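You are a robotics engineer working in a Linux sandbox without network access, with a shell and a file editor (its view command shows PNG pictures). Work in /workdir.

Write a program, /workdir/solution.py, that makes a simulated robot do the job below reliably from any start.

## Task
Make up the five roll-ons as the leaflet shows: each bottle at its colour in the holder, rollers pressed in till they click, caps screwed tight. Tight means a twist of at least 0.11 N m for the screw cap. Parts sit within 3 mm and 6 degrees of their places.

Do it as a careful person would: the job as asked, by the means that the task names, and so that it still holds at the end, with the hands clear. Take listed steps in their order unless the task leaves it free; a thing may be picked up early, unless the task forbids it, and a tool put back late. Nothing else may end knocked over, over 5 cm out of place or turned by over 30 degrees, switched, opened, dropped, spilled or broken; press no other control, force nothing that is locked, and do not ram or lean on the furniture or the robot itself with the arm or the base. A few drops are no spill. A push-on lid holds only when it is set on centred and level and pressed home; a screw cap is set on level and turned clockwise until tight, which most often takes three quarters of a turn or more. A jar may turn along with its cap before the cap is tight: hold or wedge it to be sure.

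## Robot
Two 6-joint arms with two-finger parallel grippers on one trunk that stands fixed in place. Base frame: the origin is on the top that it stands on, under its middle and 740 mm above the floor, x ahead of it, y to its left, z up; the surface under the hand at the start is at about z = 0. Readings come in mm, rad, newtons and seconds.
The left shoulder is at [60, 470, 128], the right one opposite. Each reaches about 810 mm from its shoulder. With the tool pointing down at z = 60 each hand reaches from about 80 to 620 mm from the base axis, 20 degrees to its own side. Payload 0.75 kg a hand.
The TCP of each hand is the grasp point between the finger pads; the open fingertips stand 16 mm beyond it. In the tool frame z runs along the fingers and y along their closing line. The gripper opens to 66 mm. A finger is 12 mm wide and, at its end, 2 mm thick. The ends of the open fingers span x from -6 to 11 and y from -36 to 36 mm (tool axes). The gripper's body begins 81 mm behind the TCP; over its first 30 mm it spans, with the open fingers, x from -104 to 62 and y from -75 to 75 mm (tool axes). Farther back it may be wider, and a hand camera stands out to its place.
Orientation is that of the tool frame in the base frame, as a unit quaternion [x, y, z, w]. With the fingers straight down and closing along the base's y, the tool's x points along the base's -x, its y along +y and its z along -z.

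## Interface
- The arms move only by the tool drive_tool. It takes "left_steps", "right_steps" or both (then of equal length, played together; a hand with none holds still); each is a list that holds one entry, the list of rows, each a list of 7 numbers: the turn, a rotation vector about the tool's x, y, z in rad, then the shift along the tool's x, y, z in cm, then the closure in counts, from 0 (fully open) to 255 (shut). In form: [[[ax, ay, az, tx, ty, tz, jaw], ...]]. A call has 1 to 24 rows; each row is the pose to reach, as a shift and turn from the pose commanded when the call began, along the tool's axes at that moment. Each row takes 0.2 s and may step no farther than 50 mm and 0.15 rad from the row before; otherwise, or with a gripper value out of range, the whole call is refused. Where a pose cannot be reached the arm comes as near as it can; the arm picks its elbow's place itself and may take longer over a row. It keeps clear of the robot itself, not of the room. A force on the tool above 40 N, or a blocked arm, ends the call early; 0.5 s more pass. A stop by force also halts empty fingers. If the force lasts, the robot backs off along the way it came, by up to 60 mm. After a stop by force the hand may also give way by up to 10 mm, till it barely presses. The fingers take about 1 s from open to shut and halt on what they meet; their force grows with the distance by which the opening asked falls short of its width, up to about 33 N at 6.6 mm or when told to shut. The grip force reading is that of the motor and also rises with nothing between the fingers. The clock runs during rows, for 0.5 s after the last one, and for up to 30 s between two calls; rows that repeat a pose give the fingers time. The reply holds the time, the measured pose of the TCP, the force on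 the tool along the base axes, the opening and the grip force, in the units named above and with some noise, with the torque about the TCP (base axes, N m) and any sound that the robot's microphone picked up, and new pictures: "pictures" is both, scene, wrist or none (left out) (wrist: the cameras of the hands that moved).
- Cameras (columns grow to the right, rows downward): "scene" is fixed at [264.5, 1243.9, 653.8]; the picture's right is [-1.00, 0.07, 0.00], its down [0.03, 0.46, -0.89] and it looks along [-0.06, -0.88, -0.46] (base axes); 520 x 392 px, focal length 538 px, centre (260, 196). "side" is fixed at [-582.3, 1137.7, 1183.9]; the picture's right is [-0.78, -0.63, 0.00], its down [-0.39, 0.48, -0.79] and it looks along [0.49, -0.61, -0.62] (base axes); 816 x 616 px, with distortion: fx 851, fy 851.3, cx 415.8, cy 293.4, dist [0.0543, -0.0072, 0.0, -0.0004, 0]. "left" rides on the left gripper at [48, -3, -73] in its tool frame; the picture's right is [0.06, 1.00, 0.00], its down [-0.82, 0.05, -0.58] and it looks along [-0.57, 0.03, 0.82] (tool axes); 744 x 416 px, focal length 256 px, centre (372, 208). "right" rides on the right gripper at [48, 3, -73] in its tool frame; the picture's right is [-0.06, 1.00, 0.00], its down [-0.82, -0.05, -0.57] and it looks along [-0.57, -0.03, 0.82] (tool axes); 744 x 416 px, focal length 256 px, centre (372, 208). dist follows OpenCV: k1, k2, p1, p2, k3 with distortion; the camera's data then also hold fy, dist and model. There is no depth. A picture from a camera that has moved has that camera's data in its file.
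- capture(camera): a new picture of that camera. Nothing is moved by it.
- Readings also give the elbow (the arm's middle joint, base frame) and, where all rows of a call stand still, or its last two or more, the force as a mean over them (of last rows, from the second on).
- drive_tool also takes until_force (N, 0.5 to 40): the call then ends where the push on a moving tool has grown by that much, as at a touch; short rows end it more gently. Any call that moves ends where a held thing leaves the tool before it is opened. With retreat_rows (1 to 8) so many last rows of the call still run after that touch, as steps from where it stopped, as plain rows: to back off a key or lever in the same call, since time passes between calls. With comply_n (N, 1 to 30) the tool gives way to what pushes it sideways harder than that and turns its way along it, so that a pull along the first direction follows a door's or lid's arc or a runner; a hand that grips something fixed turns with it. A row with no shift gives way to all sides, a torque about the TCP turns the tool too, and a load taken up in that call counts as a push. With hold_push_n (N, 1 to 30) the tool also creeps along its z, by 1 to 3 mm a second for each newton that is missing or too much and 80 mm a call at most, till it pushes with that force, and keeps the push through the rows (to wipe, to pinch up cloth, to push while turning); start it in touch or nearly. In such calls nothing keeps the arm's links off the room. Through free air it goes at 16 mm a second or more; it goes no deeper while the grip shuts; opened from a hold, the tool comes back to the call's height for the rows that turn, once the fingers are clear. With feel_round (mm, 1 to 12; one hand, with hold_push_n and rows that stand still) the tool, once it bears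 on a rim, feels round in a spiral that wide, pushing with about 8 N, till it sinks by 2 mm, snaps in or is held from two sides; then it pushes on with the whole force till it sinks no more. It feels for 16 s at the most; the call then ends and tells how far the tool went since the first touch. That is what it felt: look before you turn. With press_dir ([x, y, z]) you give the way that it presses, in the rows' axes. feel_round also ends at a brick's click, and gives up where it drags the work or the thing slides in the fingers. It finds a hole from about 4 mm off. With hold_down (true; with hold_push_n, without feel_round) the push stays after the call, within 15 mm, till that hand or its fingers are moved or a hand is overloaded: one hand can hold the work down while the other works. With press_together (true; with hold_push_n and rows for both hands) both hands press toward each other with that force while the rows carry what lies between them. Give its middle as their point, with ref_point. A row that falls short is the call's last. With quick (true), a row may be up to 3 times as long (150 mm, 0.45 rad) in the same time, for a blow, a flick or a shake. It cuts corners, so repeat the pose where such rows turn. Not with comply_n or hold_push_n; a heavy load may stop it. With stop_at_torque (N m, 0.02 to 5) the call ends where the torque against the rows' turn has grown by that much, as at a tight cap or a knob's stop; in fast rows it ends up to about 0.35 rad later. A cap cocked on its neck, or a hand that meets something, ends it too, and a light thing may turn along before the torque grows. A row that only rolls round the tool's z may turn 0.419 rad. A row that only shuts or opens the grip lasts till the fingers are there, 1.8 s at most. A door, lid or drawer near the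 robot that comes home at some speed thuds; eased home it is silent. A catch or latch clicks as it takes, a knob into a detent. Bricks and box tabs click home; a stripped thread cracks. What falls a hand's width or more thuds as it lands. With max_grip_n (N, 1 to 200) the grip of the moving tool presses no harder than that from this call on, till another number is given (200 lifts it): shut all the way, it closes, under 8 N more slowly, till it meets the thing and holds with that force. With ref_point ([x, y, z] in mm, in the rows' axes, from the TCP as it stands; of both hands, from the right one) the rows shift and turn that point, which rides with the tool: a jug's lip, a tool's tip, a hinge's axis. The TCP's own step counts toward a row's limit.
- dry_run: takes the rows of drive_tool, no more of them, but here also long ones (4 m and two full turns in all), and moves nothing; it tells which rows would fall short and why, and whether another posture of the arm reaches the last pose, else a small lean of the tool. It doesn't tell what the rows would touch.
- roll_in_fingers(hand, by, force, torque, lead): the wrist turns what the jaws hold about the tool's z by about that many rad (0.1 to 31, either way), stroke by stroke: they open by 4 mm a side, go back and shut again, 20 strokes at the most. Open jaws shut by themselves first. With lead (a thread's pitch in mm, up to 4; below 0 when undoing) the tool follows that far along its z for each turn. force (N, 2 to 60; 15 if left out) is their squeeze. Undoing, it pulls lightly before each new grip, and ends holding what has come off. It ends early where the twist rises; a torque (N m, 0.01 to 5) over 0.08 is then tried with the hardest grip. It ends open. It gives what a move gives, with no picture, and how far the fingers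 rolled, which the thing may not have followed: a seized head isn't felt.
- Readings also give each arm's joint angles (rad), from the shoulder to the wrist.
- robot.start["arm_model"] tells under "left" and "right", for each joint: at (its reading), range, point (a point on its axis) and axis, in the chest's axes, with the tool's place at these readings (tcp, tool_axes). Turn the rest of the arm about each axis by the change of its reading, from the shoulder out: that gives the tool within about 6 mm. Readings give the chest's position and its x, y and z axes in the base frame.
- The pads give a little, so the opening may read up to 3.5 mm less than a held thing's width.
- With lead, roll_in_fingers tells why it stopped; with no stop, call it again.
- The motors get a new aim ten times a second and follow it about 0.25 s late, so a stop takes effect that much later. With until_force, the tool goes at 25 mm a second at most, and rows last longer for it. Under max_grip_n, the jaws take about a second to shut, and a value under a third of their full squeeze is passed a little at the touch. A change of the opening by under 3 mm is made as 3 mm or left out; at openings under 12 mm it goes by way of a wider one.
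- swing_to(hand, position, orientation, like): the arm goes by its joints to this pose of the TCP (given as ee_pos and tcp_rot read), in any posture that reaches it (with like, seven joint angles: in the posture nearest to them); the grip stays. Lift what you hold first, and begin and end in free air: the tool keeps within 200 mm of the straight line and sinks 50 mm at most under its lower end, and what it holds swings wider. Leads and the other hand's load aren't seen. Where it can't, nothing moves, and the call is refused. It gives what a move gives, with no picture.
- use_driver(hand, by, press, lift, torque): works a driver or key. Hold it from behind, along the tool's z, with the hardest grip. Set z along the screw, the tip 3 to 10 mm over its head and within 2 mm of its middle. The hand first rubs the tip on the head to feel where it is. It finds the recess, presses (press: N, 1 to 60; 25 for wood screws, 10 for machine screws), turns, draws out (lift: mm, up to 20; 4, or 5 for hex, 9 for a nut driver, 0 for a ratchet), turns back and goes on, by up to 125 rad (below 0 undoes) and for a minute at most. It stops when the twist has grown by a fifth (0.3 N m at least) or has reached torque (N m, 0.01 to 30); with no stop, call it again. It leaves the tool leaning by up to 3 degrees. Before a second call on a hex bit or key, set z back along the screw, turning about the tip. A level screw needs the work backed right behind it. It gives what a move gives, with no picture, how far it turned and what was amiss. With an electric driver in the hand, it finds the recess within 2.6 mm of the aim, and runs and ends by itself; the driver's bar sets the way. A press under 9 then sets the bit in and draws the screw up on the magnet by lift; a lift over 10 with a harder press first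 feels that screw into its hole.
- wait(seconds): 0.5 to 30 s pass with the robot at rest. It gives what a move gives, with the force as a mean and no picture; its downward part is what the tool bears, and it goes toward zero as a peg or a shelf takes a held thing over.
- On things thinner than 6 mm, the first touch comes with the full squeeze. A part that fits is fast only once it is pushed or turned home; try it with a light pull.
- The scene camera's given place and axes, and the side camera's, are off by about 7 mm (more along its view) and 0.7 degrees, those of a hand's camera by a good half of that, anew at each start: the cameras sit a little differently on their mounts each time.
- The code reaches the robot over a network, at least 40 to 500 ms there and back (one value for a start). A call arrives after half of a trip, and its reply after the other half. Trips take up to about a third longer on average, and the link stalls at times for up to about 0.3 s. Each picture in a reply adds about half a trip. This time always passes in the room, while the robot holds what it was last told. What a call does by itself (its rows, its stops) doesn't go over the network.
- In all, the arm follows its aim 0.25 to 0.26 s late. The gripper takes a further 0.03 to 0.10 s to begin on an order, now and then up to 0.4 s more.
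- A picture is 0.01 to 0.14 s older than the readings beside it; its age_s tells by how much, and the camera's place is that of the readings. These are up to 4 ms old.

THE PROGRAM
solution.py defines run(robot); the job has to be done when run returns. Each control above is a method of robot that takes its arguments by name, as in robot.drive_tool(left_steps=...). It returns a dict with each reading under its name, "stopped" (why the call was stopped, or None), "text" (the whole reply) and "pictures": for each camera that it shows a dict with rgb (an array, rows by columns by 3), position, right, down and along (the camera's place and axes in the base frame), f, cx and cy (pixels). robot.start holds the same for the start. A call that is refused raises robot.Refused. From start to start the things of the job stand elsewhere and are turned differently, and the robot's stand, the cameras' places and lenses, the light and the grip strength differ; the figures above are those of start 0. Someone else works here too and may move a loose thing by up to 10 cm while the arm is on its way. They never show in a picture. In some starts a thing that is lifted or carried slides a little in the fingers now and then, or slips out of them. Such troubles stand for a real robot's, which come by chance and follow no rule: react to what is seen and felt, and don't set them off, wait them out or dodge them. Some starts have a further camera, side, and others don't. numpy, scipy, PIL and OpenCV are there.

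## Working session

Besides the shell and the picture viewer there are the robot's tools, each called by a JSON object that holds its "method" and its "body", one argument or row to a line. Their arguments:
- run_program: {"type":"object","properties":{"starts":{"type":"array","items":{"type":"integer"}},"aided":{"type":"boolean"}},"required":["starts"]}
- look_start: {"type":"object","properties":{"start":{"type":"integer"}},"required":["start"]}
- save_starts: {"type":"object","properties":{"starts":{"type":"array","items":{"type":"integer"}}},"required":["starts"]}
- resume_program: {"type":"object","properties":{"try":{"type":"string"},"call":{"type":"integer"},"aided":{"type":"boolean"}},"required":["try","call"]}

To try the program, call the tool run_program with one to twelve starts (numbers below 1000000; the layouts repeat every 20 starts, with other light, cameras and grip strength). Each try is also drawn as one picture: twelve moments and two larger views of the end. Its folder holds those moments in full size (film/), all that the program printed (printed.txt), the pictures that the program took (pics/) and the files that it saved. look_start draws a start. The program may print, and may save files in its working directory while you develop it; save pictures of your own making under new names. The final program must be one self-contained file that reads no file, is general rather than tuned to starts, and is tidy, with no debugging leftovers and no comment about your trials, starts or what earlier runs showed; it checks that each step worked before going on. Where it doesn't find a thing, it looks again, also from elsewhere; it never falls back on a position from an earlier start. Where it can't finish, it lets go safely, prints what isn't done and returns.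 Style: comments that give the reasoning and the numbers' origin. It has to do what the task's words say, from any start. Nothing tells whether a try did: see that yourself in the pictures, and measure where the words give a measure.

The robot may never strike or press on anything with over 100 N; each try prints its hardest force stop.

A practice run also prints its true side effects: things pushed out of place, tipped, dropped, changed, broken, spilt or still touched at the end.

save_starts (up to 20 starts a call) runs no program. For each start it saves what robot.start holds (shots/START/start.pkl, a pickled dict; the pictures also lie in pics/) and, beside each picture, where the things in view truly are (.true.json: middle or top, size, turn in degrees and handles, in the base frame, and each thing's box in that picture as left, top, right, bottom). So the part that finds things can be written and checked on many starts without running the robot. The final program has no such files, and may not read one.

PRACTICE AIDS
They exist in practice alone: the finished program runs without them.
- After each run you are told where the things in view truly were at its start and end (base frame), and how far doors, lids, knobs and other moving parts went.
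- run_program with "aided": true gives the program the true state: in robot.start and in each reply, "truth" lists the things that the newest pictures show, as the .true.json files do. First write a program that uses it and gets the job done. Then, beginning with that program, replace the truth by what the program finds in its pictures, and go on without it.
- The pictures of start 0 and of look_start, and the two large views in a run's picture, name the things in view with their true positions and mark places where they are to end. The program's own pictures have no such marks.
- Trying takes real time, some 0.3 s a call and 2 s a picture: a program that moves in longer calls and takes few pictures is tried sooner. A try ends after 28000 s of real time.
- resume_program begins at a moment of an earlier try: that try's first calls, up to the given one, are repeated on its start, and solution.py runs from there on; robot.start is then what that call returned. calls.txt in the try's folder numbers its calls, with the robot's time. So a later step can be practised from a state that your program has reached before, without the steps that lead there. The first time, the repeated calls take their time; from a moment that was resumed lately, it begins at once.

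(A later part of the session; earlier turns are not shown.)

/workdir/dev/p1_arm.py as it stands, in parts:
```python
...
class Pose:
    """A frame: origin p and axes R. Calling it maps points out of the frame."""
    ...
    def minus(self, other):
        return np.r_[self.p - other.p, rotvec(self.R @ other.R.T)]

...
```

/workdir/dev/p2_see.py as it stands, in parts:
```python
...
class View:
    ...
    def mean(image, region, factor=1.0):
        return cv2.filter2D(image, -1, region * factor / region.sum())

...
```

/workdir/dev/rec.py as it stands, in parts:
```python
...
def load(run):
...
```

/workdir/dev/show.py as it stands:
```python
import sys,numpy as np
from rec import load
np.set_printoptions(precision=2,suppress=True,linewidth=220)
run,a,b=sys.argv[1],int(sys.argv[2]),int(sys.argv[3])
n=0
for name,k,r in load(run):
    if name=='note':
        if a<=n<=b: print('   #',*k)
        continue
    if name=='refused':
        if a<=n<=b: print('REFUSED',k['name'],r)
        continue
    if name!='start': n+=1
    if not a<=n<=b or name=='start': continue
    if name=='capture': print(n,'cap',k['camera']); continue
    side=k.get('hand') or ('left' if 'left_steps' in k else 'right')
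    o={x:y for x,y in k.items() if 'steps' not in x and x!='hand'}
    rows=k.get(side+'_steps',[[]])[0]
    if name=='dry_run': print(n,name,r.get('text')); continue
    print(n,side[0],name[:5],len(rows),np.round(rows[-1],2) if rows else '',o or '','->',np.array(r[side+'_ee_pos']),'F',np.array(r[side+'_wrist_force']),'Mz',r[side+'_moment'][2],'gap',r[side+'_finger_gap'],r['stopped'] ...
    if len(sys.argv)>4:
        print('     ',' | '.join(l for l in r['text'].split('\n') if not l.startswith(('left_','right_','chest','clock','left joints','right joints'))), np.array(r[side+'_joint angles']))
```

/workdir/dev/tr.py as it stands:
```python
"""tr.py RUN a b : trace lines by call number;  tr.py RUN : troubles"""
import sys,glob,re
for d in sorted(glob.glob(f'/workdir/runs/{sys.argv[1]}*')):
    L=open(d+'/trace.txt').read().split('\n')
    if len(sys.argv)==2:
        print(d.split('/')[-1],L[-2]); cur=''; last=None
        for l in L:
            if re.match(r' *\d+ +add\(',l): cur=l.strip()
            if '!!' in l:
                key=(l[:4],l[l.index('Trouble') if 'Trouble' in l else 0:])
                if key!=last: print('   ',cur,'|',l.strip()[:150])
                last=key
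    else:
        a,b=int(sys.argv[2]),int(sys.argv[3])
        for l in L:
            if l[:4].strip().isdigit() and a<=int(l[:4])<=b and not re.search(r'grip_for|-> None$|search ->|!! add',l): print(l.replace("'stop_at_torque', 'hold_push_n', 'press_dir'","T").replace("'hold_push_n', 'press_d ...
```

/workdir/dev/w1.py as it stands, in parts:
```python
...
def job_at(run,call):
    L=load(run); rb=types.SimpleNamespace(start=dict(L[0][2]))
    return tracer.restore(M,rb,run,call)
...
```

{"method": "run_program", "body": {
  "starts": [40,46,47,49,50,51,52,53,54,55,56,57],
  "aided": true
}}

```text
start 40: the program ran to its end; ended at 1961 s after 1169 calls; force stops 0; side effects: none; picture: runs/027_start40/film.png
truly, at the start (base frame, mm): capping holder middle [218.0, 138.0, 16.0], turned -29.0 degrees; red scent bottle middle [330.0, 419.0, 40.0], turned -74.0 degrees; yellow scent bottle middle [312.0, 480.0, 40.0], turned -74.0 degrees; green scent bottle middle [278.0, 370.0, 40.0], turned -74.0 degrees; blue scent bottle middle [348.0, 357.0, 40.0], turned -74.0 degrees; purple scent bottle middle [260.0, 431.0, 40.0], turned -74.0 degrees; ball roller middle [256.0, -82.0, 24.0], turned -96.0 degrees; screw cap middle [318.0, -88.0, 21.0], turned -96.0 degrees; ball roller middle [251.0, -130.0, 24.0], turned -96.0 degrees; screw cap middle [313.0, -136.0, 21.0], turned -96.0 degrees; ball roller middle [246.0, -178.0, 24.0], turned -96.0 degrees; screw cap middle [308.0, -184.0, 21.0], turned -96.0 degrees; ball roller middle [242.0, -225.0, 24.0], turned -96.0 degrees; screw cap middle [303.0, -232.0, 21.0], turned -96.0 degrees; ball roller middle [237.0, -273.0, 24.0], turned -96.0 degrees; screw cap middle [299.0, -279.0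, 21.0], turned -96.0 degrees
truly, at the end (base frame, mm): capping holder middle [218.0, 138.0, 16.0], turned -29.0 degrees; red scent bottle middle [120.0, 199.0, 44.0], turned 60.0 degrees; yellow scent bottle middle [170.0, 172.0, 44.0], turned -116.0 degrees; green scent bottle middle [221.0, 144.0, 44.0], turned -117.0 degrees; blue scent bottle middle [271.0, 115.0, 44.0], turned -117.0 degrees; purple scent bottle middle [322.0, 89.0, 44.0], turned -117.0 degrees; ball roller middle [322.0, 89.0, 84.0], turned -128.0 degrees; screw cap middle [221.0, 144.0, 85.0], turned -134.0 degrees; ball roller middle [221.0, 144.0, 84.0], turned -127.0 degrees; screw cap middle [170.0, 172.0, 85.0], turned -123.0 degrees; ball roller middle [170.0, 172.0, 84.0], turned -123.0 degrees; screw cap middle [120.0, 199.0, 85.0], turned 32.0 degrees; ball roller middle [271.0, 115.0, 84.0], turned -124.0 degrees; screw cap middle [322.0, 89.0, 85.0], turned -124.0 degrees; ball roller middle [120.0, 199.0, 84.0], turned 37.0 degrees; screw cap middle [271.0, 115.0, 85.0], turned -133.0 degrees
All five roll-ons are made up.

start 46: the program ran to its end; ended at 1647 s after 1048 calls; force stops 0; side effects: none; picture: runs/027_start46/film.png
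truly, at the start (base frame, mm): capping holder middle [270.0, 27.0, 16.0], turned -97.0 degrees; red scent bottle middle [379.0, 341.0, 40.0], turned -94.0 degrees; yellow scent bottle middle [383.0, 404.0, 40.0], turned -94.0 degrees; green scent bottle middle [313.0, 313.0, 40.0], turned -94.0 degrees; blue scent bottle middle [374.0, 277.0, 40.0], turned -94.0 degrees; purple scent bottle middle [317.0, 377.0, 40.0], turned -94.0 degrees; ball roller middle [303.0, -209.0, 24.0], turned -97.0 degrees; screw cap middle [365.0, -216.0, 21.0], turned -97.0 degrees; ball roller middle [298.0, -257.0, 24.0], turned -97.0 degrees; screw cap middle [359.0, -264.0, 21.0], turned -97.0 degrees; ball roller middle [292.0, -304.0, 24.0], turned -97.0 degrees; screw cap middle [354.0, -312.0, 21.0], turned -97.0 degrees; ball roller middle [286.0, -352.0, 24.0], turned -97.0 degrees; screw cap middle [348.0, -359.0, 21.0], turned -97.0 degrees; ball roller middle [281.0, -400.0, 24.0], turned -97.0 degrees; screw cap middle [342.0, -407.0, 21.0], turned -97.0 degrees
truly, at the end (base frame, mm): capping holder middle [270.0, 27.0, 16.0], turned -97.0 degrees; red scent bottle middle [289.0, 143.0, 44.0], turned 175.0 degrees; yellow scent bottle middle [282.0, 85.0, 44.0], turned 172.0 degrees; green scent bottle middle [275.0, 27.0, 44.0], turned 172.0 degrees; blue scent bottle middle [269.0, -31.0, 44.0], turned 176.0 degrees; purple scent bottle middle [262.0, -89.0, 44.0], turned -4.0 degrees; ball roller middle [262.0, -89.0, 84.0], turned 170.0 degrees; screw cap middle [282.0, 85.0, 85.0], turned 165.0 degrees; ball roller middle [269.0, -31.0, 84.0], turned 169.0 degrees; screw cap middle [275.0, 27.0, 85.0], turned 150.0 degrees; ball roller middle [289.0,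 143.0, 84.0], turned 163.0 degrees; screw cap middle [269.0, -31.0, 85.0], turned 169.0 degrees; ball roller middle [275.0, 27.0, 84.0], turned 164.0 degrees; screw cap middle [262.0, -89.0, 85.0], turned 169.0 degrees; ball roller middle [282.0, 85.0, 84.0], turned 164.0 degrees; screw cap middle [289.0, 143.0, 85.0], turned 47.0 degrees
All five roll-ons are made up.

start 47: the program ran to its end; ended at 1612 s after 951 calls; force stops 0; side effects: none; picture: runs/027_start47/film.png
truly, at the start (base frame, mm): capping holder middle [237.0, 106.0, 16.0], turned -86.0 degrees; red scent bottle middle [316.0, 433.0, 40.0], turned -69.0 degrees; yellow scent bottle middle [293.0, 492.0, 40.0], turned -69.0 degrees; green scent bottle middle [268.0, 380.0, 40.0], turned -69.0 degrees; blue scent bottle middle [340.0, 373.0, 40.0], turned -69.0 degrees; purple scent bottle middle [245.0, 439.0, 40.0], turned -69.0 degrees; ball roller middle [296.0, -107.0, 24.0], turned -95.0 degrees; screw cap middle [358.0, -113.0, 21.0], turned -95.0 degrees; ball roller middle [292.0, -155.0, 24.0], turned -95.0 degrees; screw cap middle [354.0, -160.0, 21.0], turned -95.0 degrees; ball roller middle [288.0, -203.0, 24.0], turned -95.0 degrees; screw cap middle [350.0, -208.0, 21.0], turned -95.0 degrees; ball roller middle [284.0, -251.0, 24.0], turned -95.0 degrees; screw cap middle [346.0, -256.0, 21.0], turned -95.0 degrees; ball roller middle [280.0, -299.0, 24.0], turned -95.0 degrees; screw cap middle [342.0, -304.0, 21.0], turned -95.0 degrees
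truly, at the end (base frame, mm): capping holder middle [237.0, 106.0, 16.0], turned -86.0 degrees; red scent bottle middle [235.0, 223.0, 44.0], turned -176.0 degrees; yellow scent bottle middle [239.0, 164.0, 44.0], turned -178.0 degrees; green scent bottle middle [242.0, 107.0, 44.0], turned -176.0 degrees; blue scent bottle middle [247.0, 48.0, 44.0], turned -173.0 degrees; purple scent bottle middle [252.0, -10.0, 44.0], turned -176.0 degrees; ball roller middle [252.0, -10.0, 84.0], turned 176.0 degrees; screw cap middle [252.0, -10.0, 85.0], turned 177.0 degrees; ball roller middle [247.0, 48.0, 84.0], turned 180.0 degrees; screw cap middle [239.0, 164.0, 85.0], turned 177.0 degrees; ball roller middle [242.0, 107.0, 84.0], turned 177.0 degrees; screw cap middle [247.0, 48.0, 85.0], turned -180.0 degrees; ball roller middle [239.0, 164.0, 84.0], turned 172.0 degrees; screw cap middle [235.0, 223.0, 85.0], turned -179.0 degrees; ball roller middle [235.0, 223.0, 84.0], turned 180.0 degrees; screw cap middle [242.0, 107.0, 85.0], turned 170.0 degrees
All five roll-ons are made up.

start 49: the program crashed; ended at 508 s after 350 calls; force stops 0; side effects: roll ball4 is still touched; picture: runs/027_start49/film.png
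truly, at the start (base frame, mm): capping holder middle [296.0, 54.0, 16.0], turned -5.0 degrees; red scent bottle middle [344.0, 275.0, 40.0], turned -80.0 degrees; yellow scent bottle middle [333.0, 338.0, 40.0], turned -80.0 degrees; green scent bottle middle [286.0, 232.0, 40.0], turned -80.0 degrees; blue scent bottle middle [355.0, 212.0, 40.0], turned -80.0 degrees; purple scent bottle middle [276.0, 296.0, 40.0], turned -80.0 degrees; ball roller middle [335.0, -206.0, 24.0], turned -104.0 degrees; screw cap middle [395.0, -221.0, 21.0], turned -104.0 degrees; ball roller middle [323.0, -253.0, 24.0], turned -104.0 degrees; screw cap middle [383.0, -268.0, 21.0], turned -104.0 degrees; ball roller middle [311.0, -299.0, 24.0], turned -104.0 degrees; screw cap middle [371.0, -314.0, 21.0], turned -104.0 degrees; ball roller middle [300.0, -346.0, 24.0], turned -104.0 degrees; screw cap middle [360.0, -361.0, 21.0], turned -104.0 degrees; ball roller middle [288.0, -392.0, 24.0], turned -104.0 degrees; screw cap middle [348.0, -407.0, 21.0], turned -104.0 degrees
truly, at the end (base frame, mm): capping holder middle [296.0, 55.0, 16.0], turned -5.0 degrees; red scent bottle middle [181.0, 71.0, 44.0], turned -95.0 degrees; yellow scent bottle middle [238.0, 66.0, 44.0], turned -97.0 degrees; green scent bottle middle [297.0, 60.0, 44.0], turned -95.0 degrees; blue scent bottle middle [354.0, 57.0, 44.0], turned -96.0 degrees; purple scent bottle middle [412.0, 50.0, 44.0], turned -96.0 degrees; ball roller middle [334.0, -207.0, 24.0], turned -105.0 degrees; screw cap middle [393.0, -223.0, 21.0], turned -105.0 degrees; ball roller middle [321.0, -253.0, 24.0], turned -105.0 degrees; screw cap middle [381.0, -269.0, 21.0], turned -105.0 degrees; ball roller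 middle [309.0, -300.0, 24.0], turned -105.0 degrees; screw cap middle [369.0, -316.0, 21.0], turned -105.0 degrees; ball roller middle [181.0, 71.0, 84.0], turned -109.0 degrees; screw cap middle [357.0, -362.0, 21.0], turned -105.0 degrees; ball roller middle [242.0, 68.0, 163.0], turned -109.0 degrees; screw cap middle [345.0, -408.0, 21.0], turned -105.0 degrees
"run"](Robot())
  File "solution.py", line 5, in run
    tracer.go(main,robot)
    ~~~~~~~~~^^^^^^^^^^^^
  File "/workdir/dev/tracer.py", line 66, in go
    try: (fn or M.run)(robot)
         ~~~~~~~~~~~~~^^^^^^^
  File "/workdir/dev/main.py", line 1248, in run
    while steps and job.persist(steps[0][0], job.add, *steps[0][1:]):
                    ~~~~~~~~~~~^^^^^^^^^^^^^^^^^^^^^^^^^^^^^^^^^^^^^
  File "/workdir/dev/main.py", line 1237, in persist
    step(*arguments)
    ~~~~^^^^^^^^^^^^
  File "/workdir/dev/tracer.py", line 56, in ad
    robot.note('state',robot.n,dict(done=list(j.done),holder=(j.holder.p,j.holder.R),hands=[(h.error,h.mount.p,h.mount.R,h.jaw) for h in j.hands])); return add(j,*a,**k)
                                                                                                                                                            ~~~^^^^^^^^^^
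  File "/workdir/dev/tracer.py", line 29, in w
    try: r=fn(*a,**k)
           ~~^^^^^^^^
  File "/workdir/dev/main.py", line 1201, in add
    base = self.insert(hand, k, heading)
  File "/workdir/dev/main.py", line 1106, in insert
    base, heading = self.offer(hand, k, heading)
                    ~~~~~~~~~~^^^^^^^^^^^^^^^^^^
  File "/workdir/dev/tracer.py", line 29, in w
    try: r=fn(*a,**k)
           ~~^^^^^^^^
  File "/workdir/dev/main.py", line 1072, in offer
    hand.travel(Pose([*above.p[:2], TRAVEL_HEIGHT], above.R))
    ~~~~~~~~~~~^^^^^^^^^^^^^^^^^^^^^^^^^^^^^^^^^^^^^^^^^^^^^^
  File "/workdir/dev/main.py", line 724, in travel
    self.move(self.eased(tool))
    ~~~~~~~~~^^^^^^^^^^^^^^^^^^
  File "/workdir/dev/main.py", line 231, in move
    self.follow(self.line(goal, step), **options)
    ~~~~~~~~~~~^^^^^^^^^^^^^^^^^^^^^^^^^^^^^^^^^^
  File "/workdir/dev/main.py", line 220, in follow
    self.play(aims[first:first + 22], **options)
    ~~~~~~~~~^^^^^^^^^^^^^^^^^^^^^^^^^^^^^^^^^^^
  File "/workdir/dev/main.py", line 696, in play
    super().play(aims, **options)
    ~~~~~~~~~~~~^^^^^^^^^^^^^^^^^
  File "/workdir/dev/tracer.py", line 60, in pl
    try: play(h,aims,**o)
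         ~~~~^^^^^^^^^^^^
  File "/workdir/dev/main.py", line 193, in play
    self.read(reply)
    ~~~~~~~~~^^^^^^^
  File "/workdir/dev/main.py", line 169, in read
    self.aim = self.q if self.aim is None else self.q + np.clip(self.aim - self.q, -SLACK, SLACK)
                                                                ~~~~~~~~~^~~~~~~~
TypeError: unsupported operand type(s) for -: 'float' and 'NoneType'

start 50: the program ran to its end; ended at 1710 s after 1040 calls; force stops 0; side effects: none; picture: runs/027_start50/film.png
truly, at the start (base frame, mm): capping holder middle [268.0, 121.0, 16.0], turned -124.0 degrees; red scent bottle middle [317.0, 436.0, 40.0], turned -88.0 degrees; yellow scent bottle middle [316.0, 500.0, 40.0], turned -88.0 degrees; green scent bottle middle [254.0, 402.0, 40.0], turned -88.0 degrees; blue scent bottle middle [319.0, 372.0, 40.0], turned -88.0 degrees; purple scent bottle middle [253.0, 466.0, 40.0], turned -88.0 degrees; ball roller middle [291.0, -122.0, 24.0], turned -90.0 degrees; screw cap middle [353.0, -122.0, 21.0], turned -90.0 degrees; ball roller middle [291.0, -170.0, 24.0], turned -90.0 degrees; screw cap middle [353.0, -170.0, 21.0], turned -90.0 degrees; ball roller middle [291.0, -218.0, 24.0], turned -90.0 degrees; screw cap middle [353.0, -218.0, 21.0], turned -90.0 degrees; ball roller middle [290.0, -266.0, 24.0], turned -90.0 degrees; screw cap middle [352.0, -266.0, 21.0], turned -90.0 degrees; ball roller middle [290.0, -314.0, 24.0], turned -90.0 degrees; screw cap middle [352.0, -314.0, 21.0], turned -90.0 degrees
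truly, at the end (base frame, mm): capping holder middle [269.0, 121.0, 16.0], turned -124.0 degrees; red scent bottle middle [339.0, 213.0, 44.0], turned 149.0 degrees; yellow scent bottle middle [306.0, 166.0, 44.0], turned 145.0 degrees; green scent bottle middle [273.0, 118.0, 44.0], turned 146.0 degrees; blue scent bottle middle [240.0, 70.0, 44.0], turned 148.0 degrees; purple scent bottle middle [209.0, 22.0, 44.0], turned 148.0 degrees; ball roller middle [209.0, 22.0, 84.0], turned 139.0 degrees; screw cap middle [240.0, 70.0, 85.0], turned 146.0 degrees; ball roller middle [240.0, 70.0, 84.0], turned 146.0 degrees; screw cap middle [273.0, 118.0, 85.0], turned 145.0 degrees; ball roller middle [273.0, 118.0, 84.0], turned 145.0 degrees; screw cap middle [209.0, 22.0, 85.0], turned -34.0 degrees; ball roller middle [306.0, 166.0, 84.0], turned 143.0 degrees; screw cap middle [339.0, 213.0, 85.0], turned 145.0 degrees; ball roller middle [339.0, 213.0, 84.0], turned 139.0 degrees; screw cap middle [306.0, 166.0, 85.0], turned 145.0 degrees
blue cap: the cap is no longer there
All five roll-ons are made up.

start 51: the program crashed; ended at 464 s after 332 calls; force stops 0; side effects: roll ball1 is still touched; picture: runs/027_start51/film.png
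truly, at the start (base frame, mm): capping holder middle [255.0, 68.0, 16.0], turned 142.0 degrees; red scent bottle middle [345.0, 389.0, 40.0], turned -77.0 degrees; yellow scent bottle middle [330.0, 451.0, 40.0], turned -77.0 degrees; green scent bottle middle [290.0, 343.0, 40.0], turned -77.0 degrees; blue scent bottle middle [360.0, 326.0, 40.0], turned -77.0 degrees; purple scent bottle middle [275.0, 405.0, 40.0], turned -77.0 degrees; ball roller middle [330.0, -173.0, 24.0], turned -85.0 degrees; screw cap middle [392.0, -168.0, 21.0], turned -85.0 degrees; ball roller middle [335.0, -221.0, 24.0], turned -85.0 degrees; screw cap middle [396.0, -215.0, 21.0], turned -85.0 degrees; ball roller middle [339.0, -269.0, 24.0], turned -85.0 degrees; screw cap middle [401.0, -263.0, 21.0], turned -85.0 degrees; ball roller middle [344.0, -317.0, 24.0], turned -85.0 degrees; screw cap middle [405.0, -311.0, 21.0], turned -85.0 degrees; ball roller middle [348.0, -365.0, 24.0], turned -85.0 degrees; screw cap middle [410.0, -359.0, 21.0], turned -85.0 degrees
truly, at the end (base frame, mm): capping holder middle [255.0, 68.0, 16.0], turned 142.0 degrees; red scent bottle middle [343.0, -8.0, 44.0], turned 54.0 degrees; yellow scent bottle middle [297.0, 27.0, 44.0], turned 53.0 degrees; green scent bottle middle [251.0, 64.0, 44.0], turned 53.0 degrees; blue scent bottle middle [205.0, 99.0, 44.0], turned 53.0 degrees; purple scent bottle middle [159.0, 135.0, 44.0], turned 53.0 degrees; ball roller middle [329.0, -175.0, 24.0], turned -85.0 degrees; screw cap middle [391.0, -170.0, 21.0], turned -85.0 degrees; ball roller middle [251.0, 63.0, 163.0], turned 56.0 degrees; screw cap middle [394.0, -217.0, 21.0], turned -85.0 degrees; ball roller middle [337.0, -270.0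, 24.0], turned -85.0 degrees; screw cap middle [398.0, -265.0, 21.0], turned -85.0 degrees; ball roller middle [343.0, -8.0, 84.0], turned -121.0 degrees; screw cap middle [402.0, -313.0, 21.0], turned -85.0 degrees; ball roller middle [297.0, 27.0, 84.0], turned -120.0 degrees; screw cap middle [406.0, -361.0, 21.0], turned -85.0 degrees
"run"](Robot())
  File "solution.py", line 5, in run
    tracer.go(main,robot)
    ~~~~~~~~~^^^^^^^^^^^^
  File "/workdir/dev/tracer.py", line 66, in go
    try: (fn or M.run)(robot)
         ~~~~~~~~~~~~~^^^^^^^
  File "/workdir/dev/main.py", line 1248, in run
    while steps and job.persist(steps[0][0], job.add, *steps[0][1:]):
                    ~~~~~~~~~~~^^^^^^^^^^^^^^^^^^^^^^^^^^^^^^^^^^^^^
  File "/workdir/dev/main.py", line 1237, in persist
    step(*arguments)
    ~~~~^^^^^^^^^^^^
  File "/workdir/dev/tracer.py", line 56, in ad
    robot.note('state',robot.n,dict(done=list(j.done),holder=(j.holder.p,j.holder.R),hands=[(h.error,h.mount.p,h.mount.R,h.jaw) for h in j.hands])); return add(j,*a,**k)
                                                                                                                                                            ~~~^^^^^^^^^^
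  File "/workdir/dev/tracer.py", line 29, in w
    try: r=fn(*a,**k)
           ~~^^^^^^^^
  File "/workdir/dev/main.py", line 1201, in add
    base = self.insert(hand, k, heading)
  File "/workdir/dev/main.py", line 1106, in insert
    base, heading = self.offer(hand, k, heading)
                    ~~~~~~~~~~^^^^^^^^^^^^^^^^^^
  File "/workdir/dev/tracer.py", line 29, in w
    try: r=fn(*a,**k)
           ~~^^^^^^^^
  File "/workdir/dev/main.py", line 1072, in offer
    hand.travel(Pose([*above.p[:2], TRAVEL_HEIGHT], above.R))
    ~~~~~~~~~~~^^^^^^^^^^^^^^^^^^^^^^^^^^^^^^^^^^^^^^^^^^^^^^
  File "/workdir/dev/main.py", line 724, in travel
    self.move(self.eased(tool))
    ~~~~~~~~~^^^^^^^^^^^^^^^^^^
  File "/workdir/dev/main.py", line 231, in move
    self.follow(self.line(goal, step), **options)
    ~~~~~~~~~~~^^^^^^^^^^^^^^^^^^^^^^^^^^^^^^^^^^
  File "/workdir/dev/main.py", line 220, in follow
    self.play(aims[first:first + 22], **options)
    ~~~~~~~~~^^^^^^^^^^^^^^^^^^^^^^^^^^^^^^^^^^^
  File "/workdir/dev/main.py", line 696, in play
    super().play(aims, **options)
    ~~~~~~~~~~~~^^^^^^^^^^^^^^^^^
  File "/workdir/dev/tracer.py", line 60, in pl
    try: play(h,aims,**o)
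         ~~~~^^^^^^^^^^^^
  File "/workdir/dev/main.py", line 193, in play
    self.read(reply)
    ~~~~~~~~~^^^^^^^
  File "/workdir/dev/main.py", line 169, in read
    self.aim = self.q if self.aim is None else self.q + np.clip(self.aim - self.q, -SLACK, SLACK)
                                                                ~~~~~~~~~^~~~~~~~
TypeError: unsupported operand type(s) for -: 'float' and 'NoneType'

start 52: the program ran to its end; ended at 2105 s after 1304 calls; force stops 0; side effects: none; picture: runs/027_start52/film.png
truly, at the start (base frame, mm): capping holder middle [304.0, 41.0, 16.0], turned 18.0 degrees; red scent bottle middle [347.0, 378.0, 40.0], turned -57.0 degrees; yellow scent bottle middle [312.0, 432.0, 40.0], turned -57.0 degrees; green scent bottle middle [311.0, 316.0, 40.0], turned -57.0 degrees; blue scent bottle middle [383.0, 325.0, 40.0], turned -57.0 degrees; purple scent bottle middle [276.0, 370.0, 40.0], turned -57.0 degrees; ball roller middle [346.0, -154.0, 24.0], turned -100.0 degrees; screw cap middle [407.0, -164.0, 21.0], turned -100.0 degrees; ball roller middle [338.0, -201.0, 24.0], turned -100.0 degrees; screw cap middle [399.0, -211.0, 21.0], turned -100.0 degrees; ball roller middle [330.0, -248.0, 24.0], turned -100.0 degrees; screw cap middle [391.0, -259.0, 21.0], turned -100.0 degrees; ball roller middle [322.0, -296.0, 24.0], turned -100.0 degrees; screw cap middle [383.0, -306.0, 21.0], turned -100.0 degrees; ball roller middle [314.0, -343.0, 24.0], turned -100.0 degrees; screw cap middle [375.0, -353.0, 21.0], turned -100.0 degrees
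truly, at the end (base frame, mm): capping holder middle [304.0, 41.0, 16.0], turned 18.0 degrees; red scent bottle middle [193.0, 12.0, 44.0], turned 109.0 degrees; yellow scent bottle middle [248.0, 29.0, 44.0], turned 111.0 degrees; green scent bottle middle [302.0, 47.0, 44.0], turned 109.0 degrees; blue scent bottle middle [358.0, 65.0, 44.0], turned -71.0 degrees; purple scent bottle middle [412.0, 83.0, 44.0], turned -69.0 degrees; ball roller middle [412.0, 83.0, 84.0], turned -79.0 degrees; screw cap middle [412.0, 83.0, 85.0], turned -82.0 degrees; ball roller middle [358.0, 65.0, 84.0], turned -81.0 degrees; screw cap middle [358.0, 65.0, 85.0], turned -82.0 degrees; ball roller middle [193.0, 12.0, 84.0], turned 100.0 degrees; screw cap middle [248.0, 29.0, 85.0], turned -81.0 degrees; ball roller middle [248.0, 29.0, 84.0], turned -79.0 degrees; screw cap middle [193.0, 12.0, 85.0], turned 99.0 degrees; ball roller middle [302.0, 47.0, 84.0], turned -84.0 degrees; screw cap middle [302.0, 47.0, 85.0], turned 96.0 degrees
blue bottle: the bottle does not go in
All five roll-ons are made up.

start 53: the program crashed; ended at 496 s after 279 calls; force stops 0; side effects: roll purple is still touched; picture: runs/027_start53/film.png
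truly, at the start (base frame, mm): capping holder middle [272.0, 44.0, 16.0], turned 36.0 degrees; red scent bottle middle [349.0, 376.0, 40.0], turned -116.0 degrees; yellow scent bottle middle [377.0, 434.0, 40.0], turned -116.0 degrees; green scent bottle middle [277.0, 375.0, 40.0], turned -116.0 degrees; blue scent bottle middle [321.0, 319.0, 40.0], turned -116.0 degrees; purple scent bottle middle [305.0, 433.0, 40.0], turned -116.0 degrees; ball roller middle [284.0, -141.0, 24.0], turned -89.0 degrees; screw cap middle [346.0, -141.0, 21.0], turned -89.0 degrees; ball roller middle [285.0, -189.0, 24.0], turned -89.0 degrees; screw cap middle [347.0, -189.0, 21.0], turned -89.0 degrees; ball roller middle [285.0, -237.0, 24.0], turned -89.0 degrees; screw cap middle [347.0, -237.0, 21.0], turned -89.0 degrees; ball roller middle [286.0, -285.0, 24.0], turned -89.0 degrees; screw cap middle [348.0, -285.0, 21.0], turned -89.0 degrees; ball roller middle [287.0, -333.0, 24.0], turned -89.0 degrees; screw cap middle [349.0, -333.0, 21.0], turned -89.0 degrees
truly, at the end (base frame, mm): capping holder middle [272.0, 44.0, 16.0], turned 36.0 degrees; red scent bottle middle [175.0, -21.0, 44.0], turned -54.0 degrees; yellow scent bottle middle [222.0, 14.0, 44.0], turned -54.0 degrees; green scent bottle middle [269.0, 49.0, 44.0], turned 126.0 degrees; blue scent bottle middle [315.0, 84.0, 44.0], turned 126.0 degrees; purple scent bottle middle [319.0, -45.0, 160.0], turned -90.0 degrees; ball roller middle [284.0, -141.0, 24.0], turned -89.0 degrees; screw cap middle [346.0, -141.0, 21.0], turned -89.0 degrees; ball roller middle [285.0, -189.0, 24.0], turned -89.0 degrees; screw cap middle [347.0, -189.0, 21.0], turned -89.0 degrees; ball roller middle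 [285.0, -237.0, 24.0], turned -89.0 degrees; screw cap middle [347.0, -237.0, 21.0], turned -89.0 degrees; ball roller middle [286.0, -285.0, 24.0], turned -89.0 degrees; screw cap middle [348.0, -285.0, 21.0], turned -89.0 degrees; ball roller middle [287.0, -333.0, 24.0], turned -89.0 degrees; screw cap middle [349.0, -333.0, 21.0], turned -89.0 degrees
lipped in the fingers
purple bottle: the purple place is not where it was
Traceback (most recent call last):
  File "solution.py", line 5, in run
    tracer.go(main,robot)
    ~~~~~~~~~^^^^^^^^^^^^
  File "/workdir/dev/tracer.py", line 66, in go
    try: (fn or M.run)(robot)
         ~~~~~~~~~~~~~^^^^^^^
  File "/workdir/dev/main.py", line 1248, in run
    while steps and job.persist(steps[0][0], job.add, *steps[0][1:]):
                    ~~~~~~~~~~~^^^^^^^^^^^^^^^^^^^^^^^^^^^^^^^^^^^^^
  File "/workdir/dev/main.py", line 1236, in persist
    self.clear_hands()
    ~~~~~~~~~~~~~~~~^^
  File "/workdir/dev/tracer.py", line 29, in w
    try: r=fn(*a,**k)
           ~~^^^^^^^^
  File "/workdir/dev/main.py", line 1223, in clear_hands
    self.set_down(hand, self.bare_place(empty, hand.kind, [(hand, hand.lean)]))
    ~~~~~~~~~~~~~^^^^^^^^^^^^^^^^^^^^^^^^^^^^^^^^^^^^^^^^^^^^^^^^^^^^^^^^^^^^^^
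  File "/workdir/dev/tracer.py", line 29, in w
    try: r=fn(*a,**k)
           ~~^^^^^^^^
  File "/workdir/dev/main.py", line 1030, in set_down
    hand.travel(tool.raised(hand.kind.shoulder - hand.kind.hold + 25))
    ~~~~~~~~~~~^^^^^^^^^^^^^^^^^^^^^^^^^^^^^^^^^^^^^^^^^^^^^^^^^^^^^^^
  File "/workdir/dev/main.py", line 723, in travel
    self.move(self.eased(Pose([*tool.p[:2], TRAVEL_HEIGHT], tool.R)))
    ~~~~~~~~~^^^^^^^^^^^^^^^^^^^^^^^^^^^^^^^^^^^^^^^^^^^^^^^^^^^^^^^^
  File "/workdir/dev/main.py", line 231, in move
    self.follow(self.line(goal, step), **options)
    ~~~~~~~~~~~^^^^^^^^^^^^^^^^^^^^^^^^^^^^^^^^^^
  File "/workdir/dev/main.py", line 220, in follow
    self.play(aims[first:first + 22], **options)
    ~~~~~~~~~^^^^^^^^^^^^^^^^^^^^^^^^^^^^^^^^^^^
  File "/workdir/dev/main.py", line 696, in play
    super().play(aims, **options)
    ~~~~~~~~~~~~^^^^^^^^^^^^^^^^^
  File "/workdir/dev/tracer.py", line 60, in pl
    try: play(h,aims,**o)
         ~~~~^^^^^^^^^^^^
  File "/workdir/dev/main.py", line 193, in play
    self.read(reply)
    ~~~~~~~~~^^^^^^^
  File "/workdir/dev/main.py", line 169, in read
    self.aim = self.q if self.aim is None else self.q + np.clip(self.aim - self.q, -SLACK, SLACK)
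                                                                ~~~~~~~~~^~~~~~~~
TypeError: unsupported operand type(s) for -: 'float' and 'NoneType'

start 54: the program ran to its end; ended at 2917 s after 1434 calls; force stops 0; side effects: none; picture: runs/027_start54/film.png
truly, at the start (base frame, mm): capping holder middle [260.0, 91.0, 16.0], turned 32.0 degrees; red scent bottle middle [378.0, 361.0, 40.0], turned -63.0 degrees; yellow scent bottle middle [350.0, 418.0, 40.0], turned -63.0 degrees; green scent bottle middle [335.0, 303.0, 40.0], turned -63.0 degrees; blue scent bottle middle [407.0, 303.0, 40.0], turned -63.0 degrees; purple scent bottle middle [307.0, 361.0, 40.0], turned -63.0 degrees; ball roller middle [324.0, -122.0, 24.0], turned -96.0 degrees; screw cap middle [385.0, -128.0, 21.0], turned -96.0 degrees; ball roller middle [319.0, -170.0, 24.0], turned -96.0 degrees; screw cap middle [381.0, -176.0, 21.0], turned -96.0 degrees; ball roller middle [314.0, -217.0, 24.0], turned -96.0 degrees; screw cap middle [376.0, -224.0, 21.0], turned -96.0 degrees; ball roller middle [309.0, -265.0, 24.0], turned -96.0 degrees; screw cap middle [371.0, -271.0, 21.0], turned -96.0 degrees; ball roller middle [304.0, -313.0, 24.0], turned -96.0 degrees; screw cap middle [366.0, -319.0, 21.0], turned -96.0 degrees
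truly, at the end (base frame, mm): capping holder middle [260.0, 92.0, 16.0], turned 32.0 degrees; red scent bottle middle [158.0, 36.0, 44.0], turned 32.0 degrees; yellow scent bottle middle [208.0, 66.0, 44.0], turned 123.0 degrees; green scent bottle middle [257.0, 97.0, 44.0], turned 125.0 degrees; blue scent bottle middle [305.0, 128.0, 44.0], turned 122.0 degrees; purple scent bottle middle [355.0, 158.0, 44.0], turned 123.0 degrees; ball roller middle [158.0, 36.0, 84.0], turned 174.0 degrees; screw cap middle [355.0, 159.0, 85.0], turned -77.0 degrees; ball roller middle [208.0, 66.0, 84.0], turned -66.0 degrees; screw cap middle [208.0, 66.0, 85.0], turned -87.0 degrees; ball roller middle [305.0, 128.0, 84.0], turned -68.0 degrees; screw cap middle [158.0, 36.0, 85.0], turned -140.0 degrees; ball roller middle [257.0, 97.0, 84.0], turned -60.0 degrees; screw cap middle [257.0, 97.0, 85.0], turned -60.0 degrees; ball roller middle [355.0, 159.0, 84.0], turned 70.0 degrees; screw cap middle [305.0, 128.0, 85.0], turned 115.0 degrees
red roller: the roller is no longer there
purple roller: the roller is no longer there
purple roller: no roller was found
purple roller: the roller is no longer there
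All five roll-ons are made up.

start 55: the program ran to its end; ended at 1731 s after 1134 calls; force stops 0; side effects: none; picture: runs/027_start55/film.png
truly, at the start (base frame, mm): capping holder middle [206.0, 90.0, 16.0], turned 140.0 degrees; red scent bottle middle [314.0, 402.0, 40.0], turned -91.0 degrees; yellow scent bottle middle [315.0, 466.0, 40.0], turned -91.0 degrees; green scent bottle middle [250.0, 371.0, 40.0], turned -91.0 degrees; blue scent bottle middle [313.0, 338.0, 40.0], turned -91.0 degrees; purple scent bottle middle [251.0, 435.0, 40.0], turned -91.0 degrees; ball roller middle [236.0, -107.0, 24.0], turned -90.0 degrees; screw cap middle [298.0, -107.0, 21.0], turned -90.0 degrees; ball roller middle [236.0, -155.0, 24.0], turned -90.0 degrees; screw cap middle [298.0, -155.0, 21.0], turned -90.0 degrees; ball roller middle [236.0, -203.0, 24.0], turned -90.0 degrees; screw cap middle [298.0, -203.0, 21.0], turned -90.0 degrees; ball roller middle [235.0, -251.0, 24.0], turned -90.0 degrees; screw cap middle [297.0, -251.0, 21.0], turned -90.0 degrees; ball roller middle [235.0, -299.0, 24.0], turned -90.0 degrees; screw cap middle [297.0, -299.0, 21.0], turned -90.0 degrees
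truly, at the end (base frame, mm): capping holder middle [206.0, 91.0, 16.0], turned 140.0 degrees; red scent bottle middle [290.0, 11.0, 44.0], turned 51.0 degrees; yellow scent bottle middle [247.0, 49.0, 44.0], turned 52.0 degrees; green scent bottle middle [202.0, 86.0, 44.0], turned 48.0 degrees; blue scent bottle middle [158.0, 125.0, 44.0], turned 48.0 degrees; purple scent bottle middle [115.0, 162.0, 44.0], turned 49.0 degrees; ball roller middle [115.0, 162.0, 84.0], turned -144.0 degrees; screw cap middle [247.0, 49.0, 85.0], turned 54.0 degrees; ball roller middle [158.0, 125.0, 84.0], turned -150.0 degrees; screw cap middle [115.0, 162.0, 85.0], turned -85.0 degrees; ball roller middle [202.0, 86.0, 84.0], turned -132.0 degrees; screw cap middle [202.0, 86.0, 85.0], turned -114.0 degrees; ball roller middle [247.0, 49.0, 84.0], turned 57.0 degrees; screw cap middle [158.0, 125.0, 85.0], turned -3.0 degrees; ball roller middle [290.0, 11.0, 84.0], turned -126.0 degrees; screw cap middle [290.0, 11.0, 85.0], turned -126.0 degrees
yellow cap: the yellow place is not where it was
All five roll-ons are made up.

start 56: the program ran to its end; ended at 2038 s after 1167 calls; force stops 0; side effects: none; picture: runs/027_start56/film.png
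truly, at the start (base frame, mm): capping holder middle [266.0, 107.0, 16.0], turned 166.0 degrees; red scent bottle middle [345.0, 441.0, 40.0], turned -58.0 degrees; yellow scent bottle middle [311.0, 495.0, 40.0], turned -58.0 degrees; green scent bottle middle [308.0, 380.0, 40.0], turned -58.0 degrees; blue scent bottle middle [379.0, 387.0, 40.0], turned -58.0 degrees; purple scent bottle middle [274.0, 434.0, 40.0], turned -58.0 degrees; ball roller middle [316.0, -96.0, 24.0], turned -98.0 degrees; screw cap middle [377.0, -104.0, 21.0], turned -98.0 degrees; ball roller middle [310.0, -144.0, 24.0], turned -98.0 degrees; screw cap middle [371.0, -152.0, 21.0], turned -98.0 degrees; ball roller middle [303.0, -191.0, 24.0], turned -98.0 degrees; screw cap middle [365.0, -199.0, 21.0], turned -98.0 degrees; ball roller middle [297.0, -239.0, 24.0], turned -98.0 degrees; screw cap middle [359.0, -247.0, 21.0], turned -98.0 degrees; ball roller middle [291.0, -286.0, 24.0], turned -98.0 degrees; screw cap middle [352.0, -295.0, 21.0], turned -98.0 degrees
truly, at the end (base frame, mm): capping holder middle [266.0, 106.0, 16.0], turned 166.0 degrees; red scent bottle middle [377.0, 74.0, 44.0], turned 78.0 degrees; yellow scent bottle middle [320.0, 87.0, 44.0], turned 74.0 degrees; green scent bottle middle [265.0, 100.0, 44.0], turned 75.0 degrees; blue scent bottle middle [208.0, 115.0, 44.0], turned 75.0 degrees; purple scent bottle middle [152.0, 129.0, 44.0], turned -15.0 degrees; ball roller middle [152.0, 129.0, 84.0], turned 38.0 degrees; screw cap middle [152.0, 129.0, 85.0], turned 41.0 degrees; ball roller middle [209.0, 115.0, 84.0], turned 66.0 degrees; screw cap middle [320.0, 87.0, 85.0], turned 57.0 degrees; ball roller middle [320.0, 87.0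, 84.0], turned 67.0 degrees; screw cap middle [265.0, 100.0, 85.0], turned 67.0 degrees; ball roller middle [265.0, 100.0, 84.0], turned 66.0 degrees; screw cap middle [209.0, 115.0, 85.0], turned 54.0 degrees; ball roller middle [377.0, 74.0, 84.0], turned 71.0 degrees; screw cap middle [377.0, 74.0, 85.0], turned 72.0 degrees
All five roll-ons are made up.

start 57: the program ran to its end; ended at 1844 s after 1020 calls; force stops 0; side effects: none; picture: runs/027_start57/film.png
truly, at the start (base frame, mm): capping holder middle [243.0, 112.0, 16.0], turned -76.0 degrees; red scent bottle middle [314.0, 448.0, 40.0], turned -76.0 degrees; yellow scent bottle middle [299.0, 511.0, 40.0], turned -76.0 degrees; green scent bottle middle [260.0, 402.0, 40.0], turned -76.0 degrees; blue scent bottle middle [329.0, 386.0, 40.0], turned -76.0 degrees; purple scent bottle middle [245.0, 464.0, 40.0], turned -76.0 degrees; ball roller middle [284.0, -112.0, 24.0], turned -97.0 degrees; screw cap middle [346.0, -120.0, 21.0], turned -97.0 degrees; ball roller middle [278.0, -160.0, 24.0], turned -97.0 degrees; screw cap middle [340.0, -167.0, 21.0], turned -97.0 degrees; ball roller middle [272.0, -207.0, 24.0], turned -97.0 degrees; screw cap middle [334.0, -215.0, 21.0], turned -97.0 degrees; ball roller middle [266.0, -255.0, 24.0], turned -97.0 degrees; screw cap middle [328.0, -263.0, 21.0], turned -97.0 degrees; ball roller middle [260.0, -303.0, 24.0], turned -97.0 degrees; screw cap middle [322.0, -310.0, 21.0], turned -97.0 degrees
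truly, at the end (base frame, mm): capping holder middle [243.0, 112.0, 16.0], turned -76.0 degrees; red scent bottle middle [221.0, 227.0, 44.0], turned -163.0 degrees; yellow scent bottle middle [235.0, 170.0, 44.0], turned -165.0 degrees; green scent bottle middle [249.0, 114.0, 44.0], turned -164.0 degrees; blue scent bottle middle [263.0, 58.0, 44.0], turned -165.0 degrees; purple scent bottle middle [277.0, 1.0, 44.0], turned -163.0 degrees; ball roller middle [277.0, 1.0, 84.0], turned -170.0 degrees; screw cap middle [221.0, 227.0, 85.0], turned -19.0 degrees; ball roller middle [263.0, 58.0, 84.0], turned -173.0 degrees; screw cap middle [235.0, 170.0, 85.0], turned -4.0 degrees; ball roller middle [249.0, 114.0, 84.0], turned 9.0 degrees; screw cap middle [249.0, 114.0, 85.0], turned -4.0 degrees; ball roller middle [235.0, 170.0, 84.0], turned 7.0 degrees; screw cap middle [277.0, 1.0, 85.0], turned 69.0 degrees; ball roller middle [221.0, 227.0, 84.0], turned 10.0 degrees; screw cap middle [263.0, 58.0, 85.0], turned -23.0 degrees
All five roll-ons are made up.
```

```bash
cd /workdir/dev; python tr.py 027; python show.py 027_start49 348 351 | cut -c1-220 | grep -v "^ *\[\|#"; python - <<'E'
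from rec import load
for r in('49','51','53'):
    L=[l for l in load('027_start'+r) if l[0]=='drive_tool'][-1]
    s='left' if 'left_steps' in L[1] else 'right'
    print(r,s,L[2][s+'_joint angles'],L[2][s+'_ee_pos'],L[2]['stopped'],L[2]['text'][:300].replace('\n',' | '))
E
```

```text
027_start40 real 2944 cpu 32
027_start46 real 2707 cpu 29
027_start47 real 2450 cpu 27
027_start49 real 755 cpu 12
    334 add(roller,1) | 350   !! offer TypeError("unsupported operand type(s) for -: 'float' and 'NoneType'")
    334 add(roller,1) | 350  !! add TypeError("unsupported operand type(s) for -: 'float' and 'NoneType'")
027_start50 real 2711 cpu 29
    844 add(cap,3) | 859   !! take Trouble('the cap is no longer there')
027_start51 real 675 cpu 11
    317 add(roller,2) | 332   !! offer TypeError("unsupported operand type(s) for -: 'float' and 'NoneType'")
    317 add(roller,2) | 332  !! add TypeError("unsupported operand type(s) for -: 'float' and 'NoneType'")
027_start52 real 3271 cpu 32
    236 add(bottle,3) | 326  !! add Trouble('the bottle does not go in')
027_start53 real 663 cpu 11
    24 add(bottle,0) | 40   !! set_down Trouble('the bottle slipped in the fingers')
    43 add(bottle,0) | 60   !! set_down Trouble('the bottle slipped in the fingers')
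    244 add(bottle,4) | 265   !! offer Trouble('the purple place is not where it was')
    244 add(bottle,4) | 279   !! set_down TypeError("unsupported operand type(s) for -: 'float' and 'NoneType'")
    244 add(bottle,4) | 279  !! clear_hands TypeError("unsupported operand type(s) for -: 'float' and 'NoneType'")
027_start54 real 3941 cpu 47
    243 add(roller,0) | 275   !! take Trouble('the roller is no longer there')
    516 add(roller,4) | 588   !! take Trouble('the roller is no longer there')
    592 add(roller,4) | 661   !! search Trouble('no roller was found')
    665 add(roller,4) | 741   !! take Trouble('the roller is no longer there')
027_start55 real 2959 cpu 33
    587 add(cap,1) | 607   !! offer Trouble('the yellow place is not where it was')
027_start56 real 3105 cpu 29
027_start57 real 2897 cpu 29
348 r drive 2 [  0.   0.   0.   0.   0.   0. 255.]  -> [ 284.4 -392.6   38.5] F [ 0.7 -0.6 -0.7] Mz 0.04 gap 17.4  
349 r drive 5 [ -0.     0.     0.01   0.25  -0.11 -13.6  255.  ]  -> [ 280.9 -392.6  171.6] F [ 1.1  0.4 -2.7] Mz 0.03 gap 17.4  
350 r drive 16 [  0.03  -0.1    0.09 -46.16   5.24  -0.73 255.  ]  -> [241.3  69.2 175.9] F [ 0.1 -3.3 -0.6] Mz 0.07 gap 17.4  
49 right [1.258, 0.93, 0.0, 0.246, -0.035, 1.887, -0.232] [241.3, 69.2, 175.9] None clock: 507.5 | left_ee_pos: [250.7, 332.1, 200.3] | left_tcp_rot: [0.729, 0.685, 0.0, 0.004] | left_wrist_force: [1.1, -1.5, 0.0] | left_moment: [-0.01, 0.01, 0.02] | left_finger_gap: 32.5 | left_grasp_force: 0.1 | left_joint angles: [0.625, -0.41, 0.0, 2.07, 0.002, 1.475, -1.009] | left_elbow: [7.0, 508.0, 426.9] | 
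51 right [1.264, 0.932, 0.0, 0.251, -0.061, 1.847, -2.763] [244.8, 75.7, 174.8] None clock: 464.0 | left_ee_pos: [303.1, 333.2, 188.2] | left_tcp_rot: [0.688, 0.704, 0.117, -0.132] | left_wrist_force: [-0.3, -1.0, -0.2] | left_moment: [0.02, 0.0, 0.01] | left_finger_gap: 65.9 | left_grasp_force: 0.1 | left_joint angles: [0.693, -0.103, 0.0, 1.866, -0.253, 1.63, -0.838] | left_elbow: [81.9, 452.0, 4
53 left [1.124, 0.92, 0.0, 0.284, -0.058, 1.838, 2.731] [318.2, -43.5, 171.2] None clock: 495.8 | left_ee_pos: [318.2, -43.5, 171.2] | left_tcp_rot: [0.725, -0.686, 0.055, -0.009] | left_wrist_force: [-1.7, 4.6, -0.9] | left_moment: [-0.03, 0.03, -0.1] | left_finger_gap: 30.9 | left_grasp_force: 23.6 | left_joint angles: [1.124, 0.92, 0.0, 0.284, -0.058, 1.838, 2.731] | left_elbow: [179.1, 222.1,
```

```bash
cd /workdir/dev && cat > y2.py <<'E'
from w1 import *
j=job_at('027_start49',300); E=[]
for name,k,r in load('027_start49'):
    if name=='drive_tool':
        for h in j.hands:
            told=Pose(r[h.side+'_ee_pos'], Rotation.from_quat(r[h.side+'_tcp_rot']).as_matrix())
            E.append(told.minus(h.fk(np.array(r[h.side+'_joint angles'])[JOINTS])))
E=np.array(E)*[1,1,1,1e3,1e3,1e3]; np.set_printoptions(precision=2); print(E.mean(0),E.std(0),abs(E).max(0)); print(j.left.upper,j.left.forearm,j.left.wrist,j.left.limits)
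E
python y2.py; python tr.py 027_start53 24 100 200
```

```text
[-0.37  0.03  0.24  0.5   0.17 -0.02] [0.29 0.38 0.33 1.03 1.06 1.46] [1.01 1.17 1.44 4.84 3.21 3.68]
[ 60.  -0. 300.] 300.0 200.0 [[-2.95  1.31]
 [-1.77  1.17]
 [ 0.13  3.01]
 [-2.95  2.95]
 [-1.79  2.16]
 [-3.    3.  ]]
  24 calibrate() -> [1.  1.9 0.9 1.4 2.2 1.3 1.6 1.3 0.7 1.7] L[ -7.  -9.   6.  45.  -8. -55.] R[ -8.  -6.  12. -19.  39.  -1.] <268.6 40.2 0.0 y35>
  24 add(bottle,0)
  24  search(bottle,0)
  28   spot(bottle) -> [<349.2 371.0 2.3 y-26 s0.79 n61 c0> <377.2 428.5 2.2 y-26 s0.97 n87 c1> <276.1 370.3 2.5 y-27 s0.93 n69 c2> <320.4 312.2 2.4 y65 s0.82 n58 c3> <304.5 428.2 2.5 y63 s0.85 n74 c4
  31  bare_place(L,bottle) -> <285.0 -60.0 0.0 y90>
  31  take(L,bottle,0,<349.2 371.0 2.3 y-26 s0.79 n61 c0>,-0.00)
  34   spot(bottle) -> [<349.0 372.4 4.4 y63 s0.86 n102 c0> <377.3 431.1 3.9 y67 s0.85 n88 c1> <276.2 371.7 4.4 y64 s0.75 n117 c2>]
  34   grab(L,bottle,<349.0 372.4 4.4 y63 s0.86 n102 c0>,-0.00,1.10)
  39    close_on(L,bottle,<348.6 372.7 4.5 y65 s0.83 n161>) -> gap 30.9 held <-0.1 0.0 45.5 y180>
  39  set_down(L,<285.0 -60.0 0.0 y90>)
  40      ~ [] <346.4 373.6 153.6 y-117> F[ 0.5  0.  -1.6] gap0.0 stopped in row 5 (left hand): the held thing left the tool; the commanded pose is now the measu  q5 1.48
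  40   !! set_down Trouble('the bottle slipped in the fingers')
  40 clear_hands()
  43  find_holder_again(L) -> <268.6 40.2 0.0 y35>
  43 add(bottle,0)
  43  search(bottle,0)
  46   spot(bottle) -> [<351.1 370.7 2.7 y-25 s0.99 n71 c0> <377.1 429.2 2.5 y-26 s0.94 n75 c1> <275.8 370.8 2.4 y-23 s0.87 n41 c2> <319.5 313.2 1.4 y64 s0.90 n62 c3> <304.3 429.4 1.7 y61 s0.85 n70 c4
  49  bare_place(L,bottle) -> <285.0 -60.0 0.0 y90>
  49  take(L,bottle,0,<351.1 370.7 2.7 y-25 s0.99 n71 c0>,-0.00)
  52   spot(bottle) -> [<350.9 372.4 3.6 y62 s0.83 n95 c0> <376.5 431.8 3.7 y68 s0.76 n77 c1> <274.9 371.9 3.5 y65 s0.79 n121 c2>]
  52   grab(L,bottle,<350.9 372.4 3.6 y62 s0.83 n95 c0>,-0.00,1.08)
  59    close_on(L,bottle,<351.1 372.4 4.1 y66 s0.75 n152>) -> gap 31.2 held <0.0 0.0 46.0 y-180>
  59  set_down(L,<285.0 -60.0 0.0 y90>)
  60      ~ [] <350.2 369.8 159.0 y-119> F[ 0.4 -0.5 -2.3] gap0.0 stopped in row 5 (left hand): the held thing left the tool; the commanded pose is now the measu  q5 1.45
  60   !! set_down Trouble('the bottle slipped in the fingers')
  60 clear_hands()
  63  find_holder_again(L) -> <268.6 40.2 0.0 y35>
  63 add(bottle,0)
  63  search(bottle,0)
  66   spot(bottle) -> [<344.8 373.0 2.9 y-24 s1.00 n72 c0> <376.4 428.9 2.8 y64 s0.96 n77 c1> <274.7 369.8 2.0 y69 s0.73 n33 c2> <319.2 312.7 1.8 y64 s0.93 n64 c3> <303.8 428.9 2.0 y61 s0.90 n74 c4>]
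  69  bare_place(L,bottle) -> <285.0 -60.0 0.0 y90>
  69  take(L,bottle,0,<344.8 373.0 2.9 y-24 s1.00 n72 c0>,-0.00)
  72   spot(bottle) -> [<345.8 374.6 3.6 y63 s0.89 n102 c0> <376.9 431.1 3.7 y66 s0.81 n83 c1> <275.8 372.1 3.4 y64 s0.79 n117 c2>]
  72   grab(L,bottle,<345.8 374.6 3.6 y63 s0.89 n102 c0>,-0.00,1.10)
  83    close_on(L,bottle,<345.7 374.2 4.7 y64 s0.77 n155>) -> gap 30.9 held <-0.9 0.0 45.9 y-180>
  83  set_down(L,<285.0 -60.0 0.0 y90>)
  87   see_held(L) -> <287.0 -60.5 34.0 y90> held<-2.1 -0.1 48.4 y180 s0.63 n95>
  88      ~ ['until_force'] <286.1 -61.9 49.7 y-89> F[-1.8  5.6 -1.3] gap30.9 stopped in row 7 (left hand): the force on the tool changed by as much as was asked; the comman  q5 2.80
  89   let_go(L) -> <285.2 -60.7 40.7 y-89> F[ 0.1 -0.3 -2. ] gap45.9  
  90  set_down -> <285.7 -59.2 0.0 y90>
  90  take(R,bottle,0,<285.7 -59.2 0.0 y90>,-0.12)
  96   spot(bottle) -> [<285.0 -61.3 -0.8 y1 s0.83 n100 c0> <361.4 347.2 0.5 y76 s0.69 n51 c1> <277.1 382.5 4.0 y-25 s0.91 n67 c2> <324.1 350.2 1.6 y47 s0.63 n47 c3> <313.1 246.7 3.0 y-3 s0.58 n46 c3>
  96   grab(R,bottle,<285.0 -61.3 -0.8 y1 s0.83 n100 c0>,-0.12,1.58)
```

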